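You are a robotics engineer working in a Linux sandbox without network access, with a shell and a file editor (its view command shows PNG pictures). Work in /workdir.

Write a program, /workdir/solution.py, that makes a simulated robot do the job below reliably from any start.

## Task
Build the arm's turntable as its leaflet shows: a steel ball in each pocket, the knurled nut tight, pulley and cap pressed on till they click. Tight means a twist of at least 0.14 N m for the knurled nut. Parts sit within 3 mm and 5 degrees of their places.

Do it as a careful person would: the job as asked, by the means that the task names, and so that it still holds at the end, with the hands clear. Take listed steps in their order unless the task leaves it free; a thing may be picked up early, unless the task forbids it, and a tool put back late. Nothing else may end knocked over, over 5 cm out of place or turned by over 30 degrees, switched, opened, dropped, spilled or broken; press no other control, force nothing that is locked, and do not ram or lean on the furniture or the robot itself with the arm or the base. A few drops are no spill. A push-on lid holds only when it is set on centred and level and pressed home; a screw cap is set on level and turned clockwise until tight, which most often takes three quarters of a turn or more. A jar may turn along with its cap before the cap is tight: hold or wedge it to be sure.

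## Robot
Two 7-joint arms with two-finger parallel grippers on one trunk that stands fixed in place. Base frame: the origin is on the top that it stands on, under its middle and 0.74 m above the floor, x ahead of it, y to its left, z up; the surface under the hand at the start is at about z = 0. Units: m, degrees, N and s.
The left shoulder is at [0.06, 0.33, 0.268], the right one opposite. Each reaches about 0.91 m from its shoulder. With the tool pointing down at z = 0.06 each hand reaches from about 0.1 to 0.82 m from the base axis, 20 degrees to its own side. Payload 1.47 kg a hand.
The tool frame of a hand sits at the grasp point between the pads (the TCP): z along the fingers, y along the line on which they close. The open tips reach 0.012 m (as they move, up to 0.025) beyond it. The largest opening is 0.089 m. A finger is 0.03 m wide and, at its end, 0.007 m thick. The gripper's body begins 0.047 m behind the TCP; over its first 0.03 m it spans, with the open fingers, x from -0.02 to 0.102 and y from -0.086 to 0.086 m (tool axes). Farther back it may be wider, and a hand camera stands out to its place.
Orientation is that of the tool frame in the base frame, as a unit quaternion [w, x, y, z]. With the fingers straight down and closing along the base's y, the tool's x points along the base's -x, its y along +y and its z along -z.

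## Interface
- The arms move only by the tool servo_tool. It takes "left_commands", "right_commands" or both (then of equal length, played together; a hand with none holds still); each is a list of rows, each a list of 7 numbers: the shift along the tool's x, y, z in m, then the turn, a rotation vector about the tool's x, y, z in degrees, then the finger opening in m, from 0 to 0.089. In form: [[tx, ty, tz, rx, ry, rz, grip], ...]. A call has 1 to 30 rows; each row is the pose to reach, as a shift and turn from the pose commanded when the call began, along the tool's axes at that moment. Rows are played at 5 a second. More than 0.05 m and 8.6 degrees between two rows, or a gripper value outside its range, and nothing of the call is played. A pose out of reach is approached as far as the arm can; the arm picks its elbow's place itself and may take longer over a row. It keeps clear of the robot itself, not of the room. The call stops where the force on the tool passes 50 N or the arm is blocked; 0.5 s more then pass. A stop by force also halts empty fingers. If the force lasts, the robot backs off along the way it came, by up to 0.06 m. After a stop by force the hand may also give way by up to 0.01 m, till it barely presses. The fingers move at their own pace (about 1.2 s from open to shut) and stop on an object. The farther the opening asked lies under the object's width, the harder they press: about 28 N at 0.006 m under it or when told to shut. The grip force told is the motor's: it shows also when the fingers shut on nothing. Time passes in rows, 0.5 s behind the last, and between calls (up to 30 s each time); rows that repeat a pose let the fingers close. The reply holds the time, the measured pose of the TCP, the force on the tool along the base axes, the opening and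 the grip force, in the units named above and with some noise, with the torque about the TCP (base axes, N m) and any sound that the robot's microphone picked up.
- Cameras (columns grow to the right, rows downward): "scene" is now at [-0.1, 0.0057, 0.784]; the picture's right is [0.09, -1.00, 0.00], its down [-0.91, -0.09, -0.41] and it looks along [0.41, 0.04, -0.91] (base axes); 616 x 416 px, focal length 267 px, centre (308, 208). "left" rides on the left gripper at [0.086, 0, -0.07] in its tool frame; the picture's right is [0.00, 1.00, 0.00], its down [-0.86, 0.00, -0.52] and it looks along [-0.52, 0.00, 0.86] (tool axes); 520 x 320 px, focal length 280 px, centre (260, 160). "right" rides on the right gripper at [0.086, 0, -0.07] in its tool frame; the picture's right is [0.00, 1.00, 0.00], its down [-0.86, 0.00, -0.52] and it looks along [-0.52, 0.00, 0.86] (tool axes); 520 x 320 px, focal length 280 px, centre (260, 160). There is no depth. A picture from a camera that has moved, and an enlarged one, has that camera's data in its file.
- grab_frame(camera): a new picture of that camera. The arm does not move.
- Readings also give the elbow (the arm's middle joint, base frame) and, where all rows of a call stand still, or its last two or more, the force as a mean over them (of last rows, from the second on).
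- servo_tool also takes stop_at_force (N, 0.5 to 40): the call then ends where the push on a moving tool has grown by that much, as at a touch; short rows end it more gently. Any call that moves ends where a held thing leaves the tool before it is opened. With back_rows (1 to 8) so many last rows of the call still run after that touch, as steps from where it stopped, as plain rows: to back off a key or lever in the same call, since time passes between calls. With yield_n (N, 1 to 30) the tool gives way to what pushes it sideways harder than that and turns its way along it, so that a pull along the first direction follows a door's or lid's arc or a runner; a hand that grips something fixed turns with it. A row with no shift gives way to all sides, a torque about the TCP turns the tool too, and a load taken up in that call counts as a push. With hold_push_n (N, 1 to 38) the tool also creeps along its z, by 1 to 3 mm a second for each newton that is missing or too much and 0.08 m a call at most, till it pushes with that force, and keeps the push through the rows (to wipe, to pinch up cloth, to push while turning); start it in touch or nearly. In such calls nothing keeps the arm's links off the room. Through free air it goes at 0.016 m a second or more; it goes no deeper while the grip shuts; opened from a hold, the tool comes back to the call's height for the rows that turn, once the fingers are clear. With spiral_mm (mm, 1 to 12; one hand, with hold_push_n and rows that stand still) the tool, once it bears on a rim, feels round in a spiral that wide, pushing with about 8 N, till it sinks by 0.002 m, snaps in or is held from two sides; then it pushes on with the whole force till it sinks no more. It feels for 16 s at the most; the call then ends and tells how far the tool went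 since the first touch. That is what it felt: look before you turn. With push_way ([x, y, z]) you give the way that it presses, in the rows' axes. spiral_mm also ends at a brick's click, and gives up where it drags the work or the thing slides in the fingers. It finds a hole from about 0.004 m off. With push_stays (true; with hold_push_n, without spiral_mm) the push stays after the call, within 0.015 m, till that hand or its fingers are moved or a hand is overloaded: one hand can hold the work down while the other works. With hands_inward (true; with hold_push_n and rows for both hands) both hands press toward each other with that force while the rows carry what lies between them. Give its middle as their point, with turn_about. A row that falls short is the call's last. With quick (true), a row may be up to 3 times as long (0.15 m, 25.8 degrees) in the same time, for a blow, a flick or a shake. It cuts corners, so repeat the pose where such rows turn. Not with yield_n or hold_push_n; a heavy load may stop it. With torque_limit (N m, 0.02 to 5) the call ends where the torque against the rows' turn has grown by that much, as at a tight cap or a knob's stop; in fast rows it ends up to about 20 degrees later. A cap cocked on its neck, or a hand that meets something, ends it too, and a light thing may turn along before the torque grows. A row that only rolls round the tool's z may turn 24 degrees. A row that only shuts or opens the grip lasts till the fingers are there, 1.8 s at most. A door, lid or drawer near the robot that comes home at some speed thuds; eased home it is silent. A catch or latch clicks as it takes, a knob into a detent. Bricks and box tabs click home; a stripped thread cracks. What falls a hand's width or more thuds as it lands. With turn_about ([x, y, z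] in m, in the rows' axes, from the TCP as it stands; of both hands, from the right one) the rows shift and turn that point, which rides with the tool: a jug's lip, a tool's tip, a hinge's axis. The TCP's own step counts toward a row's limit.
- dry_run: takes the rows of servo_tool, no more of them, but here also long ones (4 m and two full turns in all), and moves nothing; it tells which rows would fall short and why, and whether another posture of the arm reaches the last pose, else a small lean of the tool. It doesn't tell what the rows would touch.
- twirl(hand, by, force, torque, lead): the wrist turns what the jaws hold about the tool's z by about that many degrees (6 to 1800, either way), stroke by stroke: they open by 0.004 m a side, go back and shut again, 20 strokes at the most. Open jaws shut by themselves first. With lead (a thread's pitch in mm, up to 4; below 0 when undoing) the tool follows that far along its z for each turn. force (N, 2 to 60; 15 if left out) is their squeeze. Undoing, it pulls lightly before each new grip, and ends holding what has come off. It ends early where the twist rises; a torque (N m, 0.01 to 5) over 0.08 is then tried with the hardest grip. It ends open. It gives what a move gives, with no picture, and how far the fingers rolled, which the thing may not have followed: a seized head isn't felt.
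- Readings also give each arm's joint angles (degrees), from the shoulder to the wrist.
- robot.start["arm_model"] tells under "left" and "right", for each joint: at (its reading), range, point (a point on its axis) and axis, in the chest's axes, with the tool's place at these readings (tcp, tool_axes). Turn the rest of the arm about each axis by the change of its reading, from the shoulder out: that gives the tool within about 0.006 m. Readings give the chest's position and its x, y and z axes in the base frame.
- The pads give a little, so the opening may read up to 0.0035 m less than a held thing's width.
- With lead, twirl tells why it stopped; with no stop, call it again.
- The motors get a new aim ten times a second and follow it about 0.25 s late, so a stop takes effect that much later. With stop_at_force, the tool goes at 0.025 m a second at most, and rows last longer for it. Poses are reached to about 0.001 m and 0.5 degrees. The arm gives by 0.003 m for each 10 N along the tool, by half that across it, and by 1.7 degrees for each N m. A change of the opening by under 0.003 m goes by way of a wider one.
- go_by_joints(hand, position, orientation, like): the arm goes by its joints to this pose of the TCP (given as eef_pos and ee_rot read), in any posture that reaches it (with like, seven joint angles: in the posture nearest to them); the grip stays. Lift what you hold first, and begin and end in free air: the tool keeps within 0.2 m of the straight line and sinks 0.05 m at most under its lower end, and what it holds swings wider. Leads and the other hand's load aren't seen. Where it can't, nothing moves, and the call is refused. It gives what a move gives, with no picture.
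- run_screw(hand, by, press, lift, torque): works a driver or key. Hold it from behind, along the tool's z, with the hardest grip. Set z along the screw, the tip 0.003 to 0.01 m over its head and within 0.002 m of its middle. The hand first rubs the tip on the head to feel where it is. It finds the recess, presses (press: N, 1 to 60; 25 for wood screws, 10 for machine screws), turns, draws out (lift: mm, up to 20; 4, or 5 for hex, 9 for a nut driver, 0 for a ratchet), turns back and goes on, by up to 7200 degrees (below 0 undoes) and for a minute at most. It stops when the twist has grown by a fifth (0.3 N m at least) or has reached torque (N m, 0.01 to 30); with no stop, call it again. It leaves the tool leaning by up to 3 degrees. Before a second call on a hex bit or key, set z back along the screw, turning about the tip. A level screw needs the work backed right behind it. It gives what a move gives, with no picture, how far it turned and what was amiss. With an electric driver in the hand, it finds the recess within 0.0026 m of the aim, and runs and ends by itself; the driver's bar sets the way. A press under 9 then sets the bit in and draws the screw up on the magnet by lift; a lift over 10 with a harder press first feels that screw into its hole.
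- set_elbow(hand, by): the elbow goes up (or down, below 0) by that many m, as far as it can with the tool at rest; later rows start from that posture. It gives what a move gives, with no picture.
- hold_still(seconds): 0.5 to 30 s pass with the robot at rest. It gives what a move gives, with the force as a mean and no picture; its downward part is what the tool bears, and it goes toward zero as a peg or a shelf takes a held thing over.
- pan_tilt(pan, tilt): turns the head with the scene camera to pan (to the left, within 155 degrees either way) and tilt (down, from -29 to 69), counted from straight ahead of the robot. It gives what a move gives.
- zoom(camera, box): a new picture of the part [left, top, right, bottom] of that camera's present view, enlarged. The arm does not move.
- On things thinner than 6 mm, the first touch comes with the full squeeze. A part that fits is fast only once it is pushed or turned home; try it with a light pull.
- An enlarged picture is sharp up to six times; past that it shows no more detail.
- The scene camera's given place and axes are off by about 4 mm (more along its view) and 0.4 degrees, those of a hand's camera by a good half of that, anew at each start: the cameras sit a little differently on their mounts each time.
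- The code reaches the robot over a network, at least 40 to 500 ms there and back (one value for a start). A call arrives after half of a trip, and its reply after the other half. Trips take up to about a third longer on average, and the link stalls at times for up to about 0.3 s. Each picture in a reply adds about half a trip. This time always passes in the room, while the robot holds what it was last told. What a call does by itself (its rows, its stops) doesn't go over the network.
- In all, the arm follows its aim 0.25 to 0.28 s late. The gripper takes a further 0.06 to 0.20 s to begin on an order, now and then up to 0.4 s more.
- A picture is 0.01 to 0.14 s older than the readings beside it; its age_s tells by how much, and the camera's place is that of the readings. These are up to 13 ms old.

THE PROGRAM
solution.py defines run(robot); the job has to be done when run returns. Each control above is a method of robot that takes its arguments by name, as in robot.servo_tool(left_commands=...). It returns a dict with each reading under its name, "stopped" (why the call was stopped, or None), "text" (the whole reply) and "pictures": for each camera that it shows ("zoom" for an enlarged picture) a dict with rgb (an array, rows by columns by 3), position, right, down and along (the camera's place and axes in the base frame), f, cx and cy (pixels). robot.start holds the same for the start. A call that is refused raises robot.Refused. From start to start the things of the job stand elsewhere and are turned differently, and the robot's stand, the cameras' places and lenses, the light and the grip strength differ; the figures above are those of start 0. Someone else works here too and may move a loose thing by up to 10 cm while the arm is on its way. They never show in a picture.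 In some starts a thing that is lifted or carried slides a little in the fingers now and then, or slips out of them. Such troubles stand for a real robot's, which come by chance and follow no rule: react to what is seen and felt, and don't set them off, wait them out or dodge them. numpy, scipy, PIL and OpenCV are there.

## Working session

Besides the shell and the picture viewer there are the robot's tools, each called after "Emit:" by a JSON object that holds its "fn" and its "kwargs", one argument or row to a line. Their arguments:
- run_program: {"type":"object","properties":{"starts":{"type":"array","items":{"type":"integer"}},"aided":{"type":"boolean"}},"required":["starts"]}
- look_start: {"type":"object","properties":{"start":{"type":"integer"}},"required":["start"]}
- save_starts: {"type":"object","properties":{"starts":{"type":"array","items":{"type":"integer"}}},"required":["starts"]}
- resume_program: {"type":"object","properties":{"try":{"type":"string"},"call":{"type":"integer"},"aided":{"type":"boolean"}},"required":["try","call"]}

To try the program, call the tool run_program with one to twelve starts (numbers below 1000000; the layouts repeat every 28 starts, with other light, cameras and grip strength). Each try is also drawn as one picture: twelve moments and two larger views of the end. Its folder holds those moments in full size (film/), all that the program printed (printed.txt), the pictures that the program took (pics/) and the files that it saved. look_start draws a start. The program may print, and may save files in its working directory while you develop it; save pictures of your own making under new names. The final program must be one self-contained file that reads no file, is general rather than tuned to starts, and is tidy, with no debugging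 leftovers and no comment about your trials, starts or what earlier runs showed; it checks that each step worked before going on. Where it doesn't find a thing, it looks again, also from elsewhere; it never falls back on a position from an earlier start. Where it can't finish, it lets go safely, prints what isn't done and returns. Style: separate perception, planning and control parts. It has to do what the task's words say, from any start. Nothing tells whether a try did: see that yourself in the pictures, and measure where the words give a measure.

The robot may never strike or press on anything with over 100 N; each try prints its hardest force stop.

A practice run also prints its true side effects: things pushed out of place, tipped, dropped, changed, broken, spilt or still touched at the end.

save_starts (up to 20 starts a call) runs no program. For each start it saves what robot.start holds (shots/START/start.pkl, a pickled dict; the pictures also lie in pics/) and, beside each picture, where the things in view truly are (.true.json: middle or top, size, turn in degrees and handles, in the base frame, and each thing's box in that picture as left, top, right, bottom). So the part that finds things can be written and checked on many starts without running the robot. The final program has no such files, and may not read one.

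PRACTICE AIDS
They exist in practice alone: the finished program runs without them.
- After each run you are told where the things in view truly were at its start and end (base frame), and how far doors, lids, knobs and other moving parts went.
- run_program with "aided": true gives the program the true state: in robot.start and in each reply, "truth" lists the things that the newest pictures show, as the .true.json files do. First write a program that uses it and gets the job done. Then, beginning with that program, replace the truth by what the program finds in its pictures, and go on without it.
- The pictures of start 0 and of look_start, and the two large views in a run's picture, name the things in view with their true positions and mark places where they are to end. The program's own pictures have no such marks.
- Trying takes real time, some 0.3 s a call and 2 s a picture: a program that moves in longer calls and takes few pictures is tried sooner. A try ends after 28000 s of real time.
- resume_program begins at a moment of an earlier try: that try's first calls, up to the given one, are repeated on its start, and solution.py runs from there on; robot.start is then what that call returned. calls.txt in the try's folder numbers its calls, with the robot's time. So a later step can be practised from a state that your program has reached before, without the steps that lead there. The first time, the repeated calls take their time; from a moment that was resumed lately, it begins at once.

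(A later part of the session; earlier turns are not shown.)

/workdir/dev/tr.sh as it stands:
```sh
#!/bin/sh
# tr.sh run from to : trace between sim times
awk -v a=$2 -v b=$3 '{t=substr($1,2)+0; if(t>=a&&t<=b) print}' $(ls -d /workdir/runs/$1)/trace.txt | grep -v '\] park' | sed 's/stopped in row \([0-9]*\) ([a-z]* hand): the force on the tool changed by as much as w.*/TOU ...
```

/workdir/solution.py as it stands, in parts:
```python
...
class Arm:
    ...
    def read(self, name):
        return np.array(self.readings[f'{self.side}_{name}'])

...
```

```bash
cd /workdir; python3 dev/wash.py 032; F='go_by| pic |plan_grasp|studs'; dev/tr.sh 032_start181 712 737 170 | grep -vE "$F"; echo; dev/tr.sh 032_start171 790 798 170 | grep -vE "$F"; echo; dev/tr.sh 032_start177 78 90 170 | grep -vE "$F";  echo; dev/tr.sh 032_start177 532 548 170 | grep -vE "$F"
```

```text
032_start169 y180 p21 a13.3 c0.34) z4.0/4 t0 o25.8 Fz -0.6:ok
032_start171 y225 p0 a0.0 c0.43) z4.0/4 t0 oNone FzNone: its outline does not show where | y285 p0 a0.0 c0.0) z4.0/4 t0 o25.9 Fz 1.3: it did not come up with the han | y270 p0 a0.0 c0.0) z4.0/4 t0 o25.2 Fz -0.2:ok
032_start176 y90 p-21 a-13.3 c0.33) z4.0/4 t5 o26.0 Fz -0.3:ok
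032_start177 y0 p-30 a-13.0 c0.16) z4.0/4 t0 o26.1 Fz 0.3:ok
032_start178 y120 p12 a13.6 c0.51) z4.0/4 t5 o25.8 Fz 0.5:ok
032_start180 y150 p0 a0.0 c0.43) z4.0/4 t4 o25.8 Fz 1.0:ok
032_start181 y345 p0 a8.0 c0.4) z4.0/4 t4 o26.2 Fz 2.5: the right arm was stopped in ro | y270 p0 a0.0 c0.0) z4.0/4 t0 o25.9 Fz 2.4:ok
032_start201 y180 p30 a13.0 c0.55) z4.0/4 t0 o25.5 Fz 1.4:ok
[714s c323]   servo r 1  [355.2,-226.7,138.6] [-30,0] F [-0.5,-0.4,0] o 32.2 0.1 
[714s c324]   detect [('washer',356,-229,1)]
[714s c324]   fit washer at [354.1,-227.5,4] shift [-0.6,0.2] support 0.62 err[-0.9,-0.5,0] z0.004 tilt4
[719s c326]   servo r 4  [364.1,-230.7,66.3] [-15,0] F [0.5,0.2,-0.1] o 32.2 0 
[719s c327]   fit washer at [354.5,-227.6,4] shift [0.5,-0.1] support 1.04 err[-0.5,-0.6,0] z0.004 tilt4
[719s c327]   triangulate [353.5,-227.3,5.6] err[-1.5,-0.3,1.6] z0.004 tilt4
[725s c329]   servo r 20 {'stop_at_force': 3} [361.8,-229,29.5] [-15,-0] F [0.1,0.1,-0.1] o 32.2 0 
[727s c330]   servo r 1  [362.2,-228.5,29.7] [-15,-0] F [0.1,0.4,2.5] o 26.2 21.1 
[727s c331]   fit washer at [354.4,-226.9,5.3] shift [0.3,-0] support 0.76 err[-1.6,0.1,1.3] z0.004 tilt4
[727s c331]   inspect_grip ([7.5,-0,22.1],'was',[7.8,-0,22.1])
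[731s c333]   servo r 8 {'stop_at_force': 12} [361.8,-226.9,60.1] [-15,-0] F [0.2,-0.1,-0.3] o 26.2 21.4 
[731s c333] set_down right
[736s c336]   servo r 11  [444.9,-137.3,61.1] [-28,-0] F [-0.4,0.5,0.2] o 19.1 0.1 stopped in row 10 (right hand): the held thing left the tool; the commanded pose is now
[736s c336] PRINT washer: the right arm was stopped in row 10 (right hand): the held thing left the tool; the commanded pose is now the measured one
[736s c336] clear_hands

[793s c380]   servo r 21 {'stop_at_force': 3} [374.8,-210.4,30.5] [-75,0] F [0.8,-0.3,0.6] o 32.1 0 TOUCH row 21
[794s c381]   servo r 1  [374.6,-210.5,30.9] [-75,0] F [0.5,-0.3,1.3] o 25.9 15.9 
[794s c382]   fit washer at [379.2,-208.4,6.2] shift [-1.8,4] support 0.76 err[-0.8,1.6,2.2] z0.004 tilt0
[794s c382]   inspect_grip ([1.5,4,25.3],'was',[-0.3,-0,25.3])
[797s c384]   servo r 8 {'stop_at_force': 12} [375.3,-210.4,33.1] [-75,-0] F [-1,-0.4,1.4] o 19.5 0 stopped in row 1 (right hand): the held thing left the tool; the comma
[797s c384] PRINT washer: it did not come up with the hand
[797s c384] clear_hands
[798s c385]   servo r 1  [375.4,-210.4,33] [-75,-0] F [-0.1,1.1,-0.8] o 25.9 0 

[78s c39]   servo r 4  [252.3,169.9,73.3] [165,-0] F [0.3,-0.7,-0.1] o 54 0.1 
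[78s c40]   fit ball cage at [250.9,169.9,0] shift [-0.6,0.4] support 1.26 err[0.9,-1.1,0] z0 tilt0
[83s c42]   servo r 21 {'stop_at_force': 3} [250,170.9,32.1] [165,-0] F [-0.7,0.1,1] o 54 0 
[85s c43]   servo r 1  [250.2,170.7,32.1] [165,-0] F [-1,-0.3,0.4] o 43 21.8 
[85s c44]   fit ball cage at [250.4,169.8,0.1] shift [0.2,-0.1] support 0.96 err[0.4,-1.2,0.1] z0 tilt0
[85s c44]   inspect_grip ([0.2,-0.1,24.5],'was',[0.4,-0,24.5])
[89s c46]   servo r 9 {'stop_at_force': 12} [250.1,170.7,66.3] [165,-0] F [0.3,0.4,-0.5] o 36.8 0 stopped in row 9 (right hand): the held thing left the tool; the command
[89s c46] PRINT ball cage: it did not come up with the hand
[89s c46] clear_hands
[90s c47]   servo r 1  [250.1,170.7,66.2] [165,-0] F [-0.1,0.3,-0.2] o 43.9 0.1 

[533s c273]   servo r 4  [517.6,238.4,75.7] [-135,-12] F [-0.1,-0.4,-0.2] o 54.5 0 
[533s c274]   fit platter at [520.6,242,0] shift [-0.1,-0.1] support 1.87 err[0.6,0,0] z0 tilt0
[539s c276]   servo r 21 {'stop_at_force': 3} [522.4,244.5,35.1] [-135,-12] F [-0.1,-0.2,0.8] o 54.5 0 
[541s c277]   servo r 1  [522.1,244.6,35] [-135,-12] F [-0.6,-0.6,0.3] o 43.4 27.7 
[541s c278]   fit platter at [520.5,241.9,-0.1] shift [0.3,-0.3] support 1.83 err[0.5,-0.1,-0.1] z0 tilt0
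[541s c278]   inspect_grip ([-7.2,-0.3,21.4],'was',[-7,-0,21.4])
[544s c280]   servo r 9 {'stop_at_force': 12} [521.9,245,71.8] [-135,-12] F [-0.2,-1.4,-2.6] o 43.4 27.9 
[544s c280] bring_over_spindle right
[547s c282]   servo r 26  [399.3,172,70.6] [-135,-12] F [0.1,-0.2,0.1] o 36.9 0.1 stopped in row 10 (right hand): the held thing left the tool; the commanded pose is now 
[547s c282] PRINT platter: the right arm was stopped in row 10 (right hand): the held thing left the tool; the commanded pose is now the measured one
[547s c282] clear_hands
[548s c283]   servo r 1  [400,171.7,70.5] [-135,-12] F [-0.2,0.6,0] o 44 0.1 
```

```bash
cd /workdir && dev/build.sh && wc -l solution.py && python3 -c "import ast;ast.parse(open('solution.py').read())" && grep -nE "open\(|pickle|truth|trace" solution.py | head; cat dev/build.sh
```

```text
2105 solution.py
2105 solution.py
#!/bin/sh
cd /workdir; cat src/*.py > solution.py
for f in "$@"; do cat dev/$f.py >> solution.py; done
python3 -m py_compile solution.py && wc -l solution.py
```

Emit:
{"fn": "run_program", "kwargs": {
  "starts": [14,15,16,17,18,19,20],
  "aided": false
}}

```text
start 14: the program ran to its end; ended at 957 s after 426 calls; force stops 0; side effects: none; picture: runs/033_start14/film.png
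truly, at the start (base frame, m): turntable base middle [0.303, -0.016, 0.046], turned 51.0 degrees; ball cage middle [0.249, 0.202, 0.009], turned -3.0 degrees; steel ball middle [0.136, -0.009, 0.01], turned 103.0 degrees; steel ball middle [0.491, -0.148, 0.01], turned 58.0 degrees; steel ball middle [0.421, -0.384, 0.01], turned -178.0 degrees; steel ball middle [0.177, -0.042, 0.01], turned -76.0 degrees; steel ball middle [0.312, -0.386, 0.01], turned 109.0 degrees; steel ball middle [0.105, -0.227, 0.01], turned 46.0 degrees; steel ball middle [0.129, -0.053, 0.01], turned 15.0 degrees; steel ball middle [0.363, -0.363, 0.01], turned 60.0 degrees; steel ball middle [0.17, -0.133, 0.01], turned 170.0 degrees; steel ball middle [0.47, 0.139, 0.01], turned 70.0 degrees; platter middle [0.47, 0.249, 0.014], turned 170.0 degrees; sealed bearing middle [0.211, -0.317, 0.005], turned -14.0 degrees; nylon spacer middle [0.446, -0.144, 0.007], turned -120.0 degrees; brass washer middle [0.34, -0.176, 0.008], turned -77.0 degrees
truly, at the end (base frame, m): turntable base middle [0.303, -0.016, 0.046], turned 51.0 degrees; ball cage middle [0.303, -0.017, 0.025], turned 16.0 degrees; steel ball middle [0.331, -0.06, 0.025], turned -106.0 degrees; steel ball middle [0.301, -0.069, 0.025], turned 140.0 degrees; platter middle [0.303, -0.016, 0.049], turned -100.0 degrees; sealed bearing middle [0.302, -0.016, 0.062], turned 4.0 degrees; nylon spacer middle [0.303, -0.016, 0.074], turned -105.0 degrees; brass washer middle [0.302, -0.016, 0.082], turned -49.0 degrees; toothed pulley middle [0.303, -0.016, 0.05], turned -103.0 degrees; knurled nut middle [0.303, -0.016, 0.096], turned -1.0 degrees; encoder cap middle [0.303, -0.016, 0.106], turned 20.0 degrees; terminal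 block middle [0.32, 0.42, 0.011], turned -90.0 degrees; terminal block middle [0.392, 0.42, 0.011], turned -90.0 degrees; red fuse middle [0.308, 0.355, 0.019], turned -90.0 degrees; yellow fuse middle [0.25, 0.355, 0.019], turned -90.0 degrees; blue fuse middle [0.366, 0.355, 0.019], turned -90.0 degrees
The turntable is built.

start 15: the program ran to its end; ended at 1048 s after 529 calls; force stops 0; side effects: none; picture: runs/033_start15/film.png
truly, at the start (base frame, m): turntable base middle [0.323, -0.02, 0.046], turned -90.0 degrees; ball cage middle [0.327, 0.228, 0.009], turned 155.0 degrees; steel ball middle [0.1, -0.131, 0.01], turned 156.0 degrees; steel ball middle [0.303, 0.095, 0.01], turned 24.0 degrees; steel ball middle [0.191, -0.255, 0.01], turned 11.0 degrees; steel ball middle [0.173, 0.071, 0.01], turned -12.0 degrees; steel ball middle [0.51, -0.114, 0.01], turned -77.0 degrees; steel ball middle [0.154, -0.006, 0.01], turned -10.0 degrees; steel ball middle [0.415, -0.284, 0.01], turned -102.0 degrees; steel ball middle [0.424, -0.145, 0.01], turned 105.0 degrees; steel ball middle [0.424, -0.375, 0.01], turned 140.0 degrees; steel ball middle [0.351, 0.087, 0.01], turned -17.0 degrees; platter middle [0.528, 0.215, 0.014], turned 128.0 degrees; sealed bearing middle [0.184, -0.088, 0.005], turned -172.0 degrees; nylon spacer middle [0.452, -0.032, 0.007], turned -36.0 degrees; brass washer middle [0.361, -0.209, 0.007], turned -106.0 degrees
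truly, at the end (base frame, m): turntable base middle [0.323, -0.02, 0.046], turned -90.0 degrees; ball cage middle [0.322, -0.02, 0.025], turned 145.0 degrees; steel ball middle [0.375, -0.02, 0.025], turned 13.0 degrees; steel ball middle [0.339, -0.068, 0.025], turned 59.0 degrees; steel ball middle [0.336, 0.03, 0.025], turned -32.0 degrees; platter middle [0.323, -0.02, 0.049], turned 81.0 degrees; sealed bearing middle [0.323, -0.02, 0.062], turned -155.0 degrees; nylon spacer middle [0.323, -0.02, 0.074], turned -53.0 degrees; brass washer middle [0.324, -0.02, 0.082], turned -153.0 degrees; toothed pulley middle [0.323, -0.02, 0.05], turned -120.0 degrees; knurled nut middle [0.323, -0.02, 0.096], turned -108.0 degrees; terminal block middle [0.32, 0.42, 0.011], turned -90.0 degrees; terminal block middle [0.392, 0.42, 0.011], turned -90.0 degrees; red fuse middle [0.308, 0.355, 0.019], turned -90.0 degrees; yellow fuse middle [0.25, 0.355, 0.019], turned -90.0 degrees; blue fuse middle [0.366, 0.355, 0.019], turned -90.0 degrees
encoder cap: its outline does not show where it should
Not done: encoder cap (no encoder cap is to be seen).

start 16: the program ran to its end; ended at 1143 s after 618 calls; force stops 0; side effects: none; picture: runs/033_start16/film.png
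truly, at the start (base frame, m): turntable base middle [0.323, -0.02, 0.046], turned -90.0 degrees; ball cage middle [0.285, 0.205, 0.009], turned 2.0 degrees; steel ball middle [0.303, -0.328, 0.01], turned -115.0 degrees; steel ball middle [0.465, -0.056, 0.01], turned -139.0 degrees; steel ball middle [0.306, 0.09, 0.01], turned 92.0 degrees; steel ball middle [0.419, -0.26, 0.01], turned -29.0 degrees; steel ball middle [0.358, -0.285, 0.01], turned -92.0 degrees; platter middle [0.514, 0.216, 0.014], turned -77.0 degrees; sealed bearing middle [0.216, 0.063, 0.005], turned 82.0 degrees; brass washer middle [0.304, -0.191, 0.009], turned -62.0 degrees; toothed pulley middle [0.446, 0.015, 0.007], turned 164.0 degrees; knurled nut middle [0.456, -0.181, 0.011], turned -145.0 degrees; encoder cap middle [0.153, -0.319, 0.007], turned 7.0 degrees; turntable leaflet middle [0.626, -0.111, 0.133], turned -90.0 degrees; blue fuse middle [0.366, 0.355, 0.019], turned -90.0 degrees; red fuse middle [0.308, 0.355, 0.019], turned -90.0 degrees
truly, at the end (base frame, m): turntable base middle [0.332, -0.049, 0.046], turned -90.0 degrees; ball cage middle [0.332, -0.05, 0.025], turned -29.0 degrees; steel ball middle [0.322, -0.102, 0.025], turned -55.0 degrees; steel ball middle [0.286, -0.025, 0.025], turned -153.0 degrees; steel ball middle [0.382, -0.043, 0.025], turned 62.0 degrees; steel ball middle [0.377, -0.075, 0.025], turned 76.0 degrees; steel ball middle [0.295, -0.085, 0.025], turned -163.0 degrees; steel ball middle [0.353, -0.097, 0.025], turned 174.0 degrees; platter middle [0.332, -0.049, 0.049], turned 178.0 degrees; sealed bearing middle [0.332, -0.049, 0.062], turned 112.0 degrees; nylon spacer middle [0.332, -0.049, 0.074], turned 142.0 degrees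; brass washer middle [0.331, -0.05, 0.082], turned -90.0 degrees; toothed pulley middle [0.332, -0.049, 0.05], turned 149.0 degrees; knurled nut middle [0.332, -0.049, 0.096], turned 20.0 degrees; encoder cap middle [0.153, -0.319, 0.007], turned 7.0 degrees; terminal block middle [0.32, 0.42, 0.011], turned -90.0 degrees
encoder cap: the hand cannot come down on it that way
encoder cap: its outline does not show where it should
encoder cap: its outline does not show where it should
Not done: encoder cap (no encoder cap is to be seen).

start 17: the program ran to its end; ended at 947 s after 460 calls; force stops 0; side effects: none; picture: runs/033_start17/film.png
truly, at the start (base frame, m): turntable base middle [0.324, -0.038, 0.046], turned -89.0 degrees; ball cage middle [0.202, 0.203, 0.009], turned -153.0 degrees; steel ball middle [0.307, -0.215, 0.014], turned -52.0 degrees; steel ball middle [0.466, -0.134, 0.01], turned 179.0 degrees; steel ball middle [0.456, -0.097, 0.01], turned -22.0 degrees; steel ball middle [0.432, -0.254, 0.01], turned 87.0 degrees; steel ball middle [0.51, -0.128, 0.01], turned 106.0 degrees; steel ball middle [0.349, -0.164, 0.014], turned -112.0 degrees; steel ball middle [0.502, -0.187, 0.01], turned 148.0 degrees; platter middle [0.492, 0.213, 0.014], turned -129.0 degrees; sealed bearing middle [0.216, -0.063, 0.005], turned 108.0 degrees; nylon spacer middle [0.437, -0.2, 0.007], turned -35.0 degrees; brass washer middle [0.35, -0.22, 0.007], turned -98.0 degrees; toothed pulley middle [0.461, -0.024, 0.007], turned -142.0 degrees; knurled nut middle [0.305, -0.325, 0.011], turned -152.0 degrees; encoder cap middle [0.392, -0.342, 0.007], turned -92.0 degrees
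truly, at the end (base frame, m): turntable base middle [0.324, -0.038, 0.046], turned -89.0 degrees; ball cage middle [0.324, -0.037, 0.025], turned 129.0 degrees; steel ball middle [0.274, -0.024, 0.025], turned -36.0 degrees; steel ball middle [0.321, 0.016, 0.025], turned -121.0 degrees; steel ball middle [0.296, -0.081, 0.025], turned -38.0 degrees; steel ball middle [0.354, 0.007, 0.025], turned -72.0 degrees; steel ball middle [0.291, 0.003, 0.025], turned 45.0 degrees; steel ball middle [0.327, -0.089, 0.025], turned -18.0 degrees; steel ball middle [0.358, -0.078, 0.025], turned -112.0 degrees; platter middle [0.324, -0.037, 0.049], turned 136.0 degrees; sealed bearing middle [0.324, -0.037, 0.062], turned 19.0 degrees; nylon spacer middle [0.323, -0.038, 0.074], turned 25.0 degrees; brass washer middle [0.324, -0.037, 0.082], turned -86.0 degrees; toothed pulley middle [0.324, -0.037, 0.05], turned -158.0 degrees; knurled nut middle [0.324, -0.038, 0.096], turned 4.0 degrees; encoder cap middle [0.324, -0.038, 0.106], turned -77.0 degrees
knurled nut: the right arm was stopped in row 11 (right hand): the held thing left the tool; the commanded pose is now the measured one
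The turntable is built.

start 18: the program ran to its end; ended at 954 s after 462 calls; force stops 0; side effects: none; picture: runs/033_start18/film.png
truly, at the start (base frame, m): turntable base middle [0.269, -0.013, 0.046], turned 45.0 degrees; ball cage middle [0.234, 0.193, 0.009], turned -116.0 degrees; steel ball middle [0.056, -0.123, 0.01], turned 177.0 degrees; steel ball middle [0.377, -0.176, 0.014], turned 80.0 degrees; steel ball middle [0.446, -0.234, 0.01], turned -22.0 degrees; steel ball middle [0.114, -0.113, 0.01], turned 95.0 degrees; steel ball middle [0.177, -0.295, 0.01], turned 8.0 degrees; steel ball middle [0.402, 0.008, 0.01], turned -107.0 degrees; steel ball middle [0.407, 0.178, 0.01], turned -167.0 degrees; platter middle [0.591, 0.203, 0.014], turned -104.0 degrees; sealed bearing middle [0.434, -0.114, 0.005], turned 71.0 degrees; nylon spacer middle [0.494, -0.083, 0.007], turned -35.0 degrees; brass washer middle [0.294, -0.224, 0.009], turned -67.0 degrees; toothed pulley middle [0.48, 0.004, 0.007], turned -71.0 degrees; knurled nut middle [0.495, -0.287, 0.011], turned -128.0 degrees; encoder cap middle [0.518, -0.137, 0.007], turned 1.0 degrees
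truly, at the end (base frame, m): turntable base middle [0.269, -0.013, 0.046], turned 45.0 degrees; ball cage middle [0.268, -0.013, 0.025], turned -100.0 degrees; steel ball middle [0.315, -0.037, 0.025], turned 81.0 degrees; steel ball middle [0.306, 0.024, 0.025], turned 21.0 degrees; steel ball middle [0.291, -0.06, 0.025], turned -94.0 degrees; steel ball middle [0.246, 0.033, 0.025], turned 174.0 degrees; steel ball middle [0.32, -0.005, 0.025], turned -76.0 degrees; steel ball middle [0.259, -0.064, 0.025], turned -178.0 degrees; steel ball middle [0.223, 0.012, 0.025], turned 163.0 degrees; platter middle [0.269, -0.013, 0.049], turned -12.0 degrees; sealed bearing middle [0.269, -0.013, 0.062], turned 98.0 degrees; nylon spacer middle [0.269, -0.012, 0.074], turned 12.0 degrees; brass washer middle [0.269, -0.012, 0.082], turned 9.0 degrees; toothed pulley middle [0.269, -0.013, 0.05], turned -132.0 degrees; knurled nut middle [0.269, -0.013, 0.096], turned 78.0 degrees; encoder cap middle [0.269, -0.013, 0.106], turned 0.0 degrees
bearing: the fingers did not close on it
bearing: it was not where it had been seen
The turntable is built.

start 19: the program ran to its end; ended at 972 s after 479 calls; force stops 0; side effects: none; picture: runs/033_start19/film.png
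truly, at the start (base frame, m): turntable base middle [0.361, -0.013, 0.046], turned 1.0 degrees; ball cage middle [0.262, 0.196, 0.009], turned -32.0 degrees; steel ball middle [0.441, -0.346, 0.01], turned 46.0 degrees; steel ball middle [0.457, -0.14, 0.01], turned -121.0 degrees; steel ball middle [0.095, -0.142, 0.01], turned -21.0 degrees; steel ball middle [0.213, -0.098, 0.01], turned -167.0 degrees; steel ball middle [0.127, 0.025, 0.01], turned -120.0 degrees; steel ball middle [0.391, -0.342, 0.01], turned 81.0 degrees; steel ball middle [0.503, -0.213, 0.01], turned -30.0 degrees; steel ball middle [0.273, -0.208, 0.014], turned 0.0 degrees; steel ball middle [0.126, -0.223, 0.01], turned 30.0 degrees; steel ball middle [0.171, -0.053, 0.01], turned 156.0 degrees; platter middle [0.602, 0.198, 0.014], turned 104.0 degrees; sealed bearing middle [0.477, -0.033, 0.005], turned -31.0 degrees; nylon spacer middle [0.166, -0.22, 0.007], turned -17.0 degrees; brass washer middle [0.332, -0.202, 0.01], turned -61.0 degrees
truly, at the end (base frame, m): turntable base middle [0.361, -0.013, 0.046], turned 0.0 degrees; ball cage middle [0.362, -0.013, 0.025], turned -34.0 degrees; steel ball middle [0.379, -0.061, 0.025], turned -106.0 degrees; steel ball middle [0.322, -0.045, 0.025], turned -31.0 degrees; steel ball middle [0.347, -0.062, 0.025], turned -1.0 degrees; platter middle [0.361, -0.013, 0.049], turned 175.0 degrees; sealed bearing middle [0.361, -0.013, 0.062], turned -12.0 degrees; nylon spacer middle [0.362, -0.013, 0.074], turned -138.0 degrees; toothed pulley middle [0.361, -0.013, 0.05], turned -143.0 degrees; knurled nut middle [0.361, -0.013, 0.096], turned -49.0 degrees; encoder cap middle [0.361, -0.013, 0.106], turned 48.0 degrees; terminal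 block middle [0.32, 0.42, 0.011], turned -90.0 degrees; terminal block middle [0.392, 0.42, 0.011], turned -90.0 degrees; red fuse middle [0.308, 0.355, 0.019], turned -90.0 degrees; yellow fuse middle [0.25, 0.355, 0.019], turned -90.0 degrees; blue fuse middle [0.366, 0.355, 0.019], turned -90.0 degrees
spacer: it slid in the fingers
washer: it did not come up with the hand
The turntable is built.

start 20: the program ran to its end; ended at 1138 s after 652 calls; force stops 0; side effects: none; picture: runs/033_start20/film.png
truly, at the start (base frame, m): turntable base middle [0.323, 0.03, 0.046], turned -90.0 degrees; ball cage middle [0.261, 0.219, 0.009], turned -65.0 degrees; steel ball middle [0.271, -0.283, 0.01], turned 12.0 degrees; steel ball middle [0.342, -0.071, 0.01], turned 98.0 degrees; steel ball middle [0.452, -0.098, 0.01], turned 71.0 degrees; steel ball middle [0.245, -0.238, 0.01], turned 176.0 degrees; steel ball middle [0.151, 0.049, 0.01], turned -174.0 degrees; steel ball middle [0.475, -0.189, 0.01], turned -124.0 degrees; steel ball middle [0.123, -0.196, 0.01], turned 24.0 degrees; steel ball middle [0.511, -0.251, 0.01], turned -64.0 degrees; steel ball middle [0.397, -0.241, 0.01], turned 105.0 degrees; platter middle [0.524, 0.262, 0.014], turned -80.0 degrees; sealed bearing middle [0.441, 0.025, 0.005], turned 136.0 degrees; nylon spacer middle [0.494, -0.096, 0.007], turned 142.0 degrees; brass washer middle [0.346, -0.18, 0.009], turned -81.0 degrees; toothed pulley middle [0.461, 0.112, 0.007], turned -53.0 degrees
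truly, at the end (base frame, m): turntable base middle [0.323, 0.03, 0.046], turned -90.0 degrees; ball cage middle [0.324, 0.03, 0.025], turned -109.0 degrees; steel ball middle [0.338, -0.019, 0.025], turned 97.0 degrees; steel ball middle [0.282, 0.063, 0.025], turned 176.0 degrees; steel ball middle [0.306, -0.019, 0.025], turned 6.0 degrees; platter middle [0.323, 0.03, 0.049], turned -66.0 degrees; sealed bearing middle [0.323, 0.03, 0.062], turned 153.0 degrees; nylon spacer middle [0.323, 0.03, 0.074], turned 179.0 degrees; brass washer middle [0.324, 0.03, 0.082], turned 29.0 degrees; toothed pulley middle [0.323, 0.03, 0.05], turned -84.0 degrees; knurled nut middle [0.534, -0.047, 0.011], turned -42.0 degrees; encoder cap middle [0.354, -0.292, 0.007], turned -41.0 degrees; terminal block middle [0.32, 0.47, 0.011], turned -90.0 degrees; red fuse middle [0.308, 0.405, 0.019], turned -90.0 degrees; blue fuse middle [0.366, 0.405, 0.019], turned -90.0 degrees; terminal block middle [0.392, 0.47, 0.011], turned -90.0 degrees
knurled nut: the right arm was stopped in row 1 (right hand): the held thing left the tool; the commanded pose is now the measured one
knurled nut: it lies out of reach
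knurled nut: it lies out of reach
Not done: knurled nut, encoder cap (the knurled nut cannot be made out anywhere).
```

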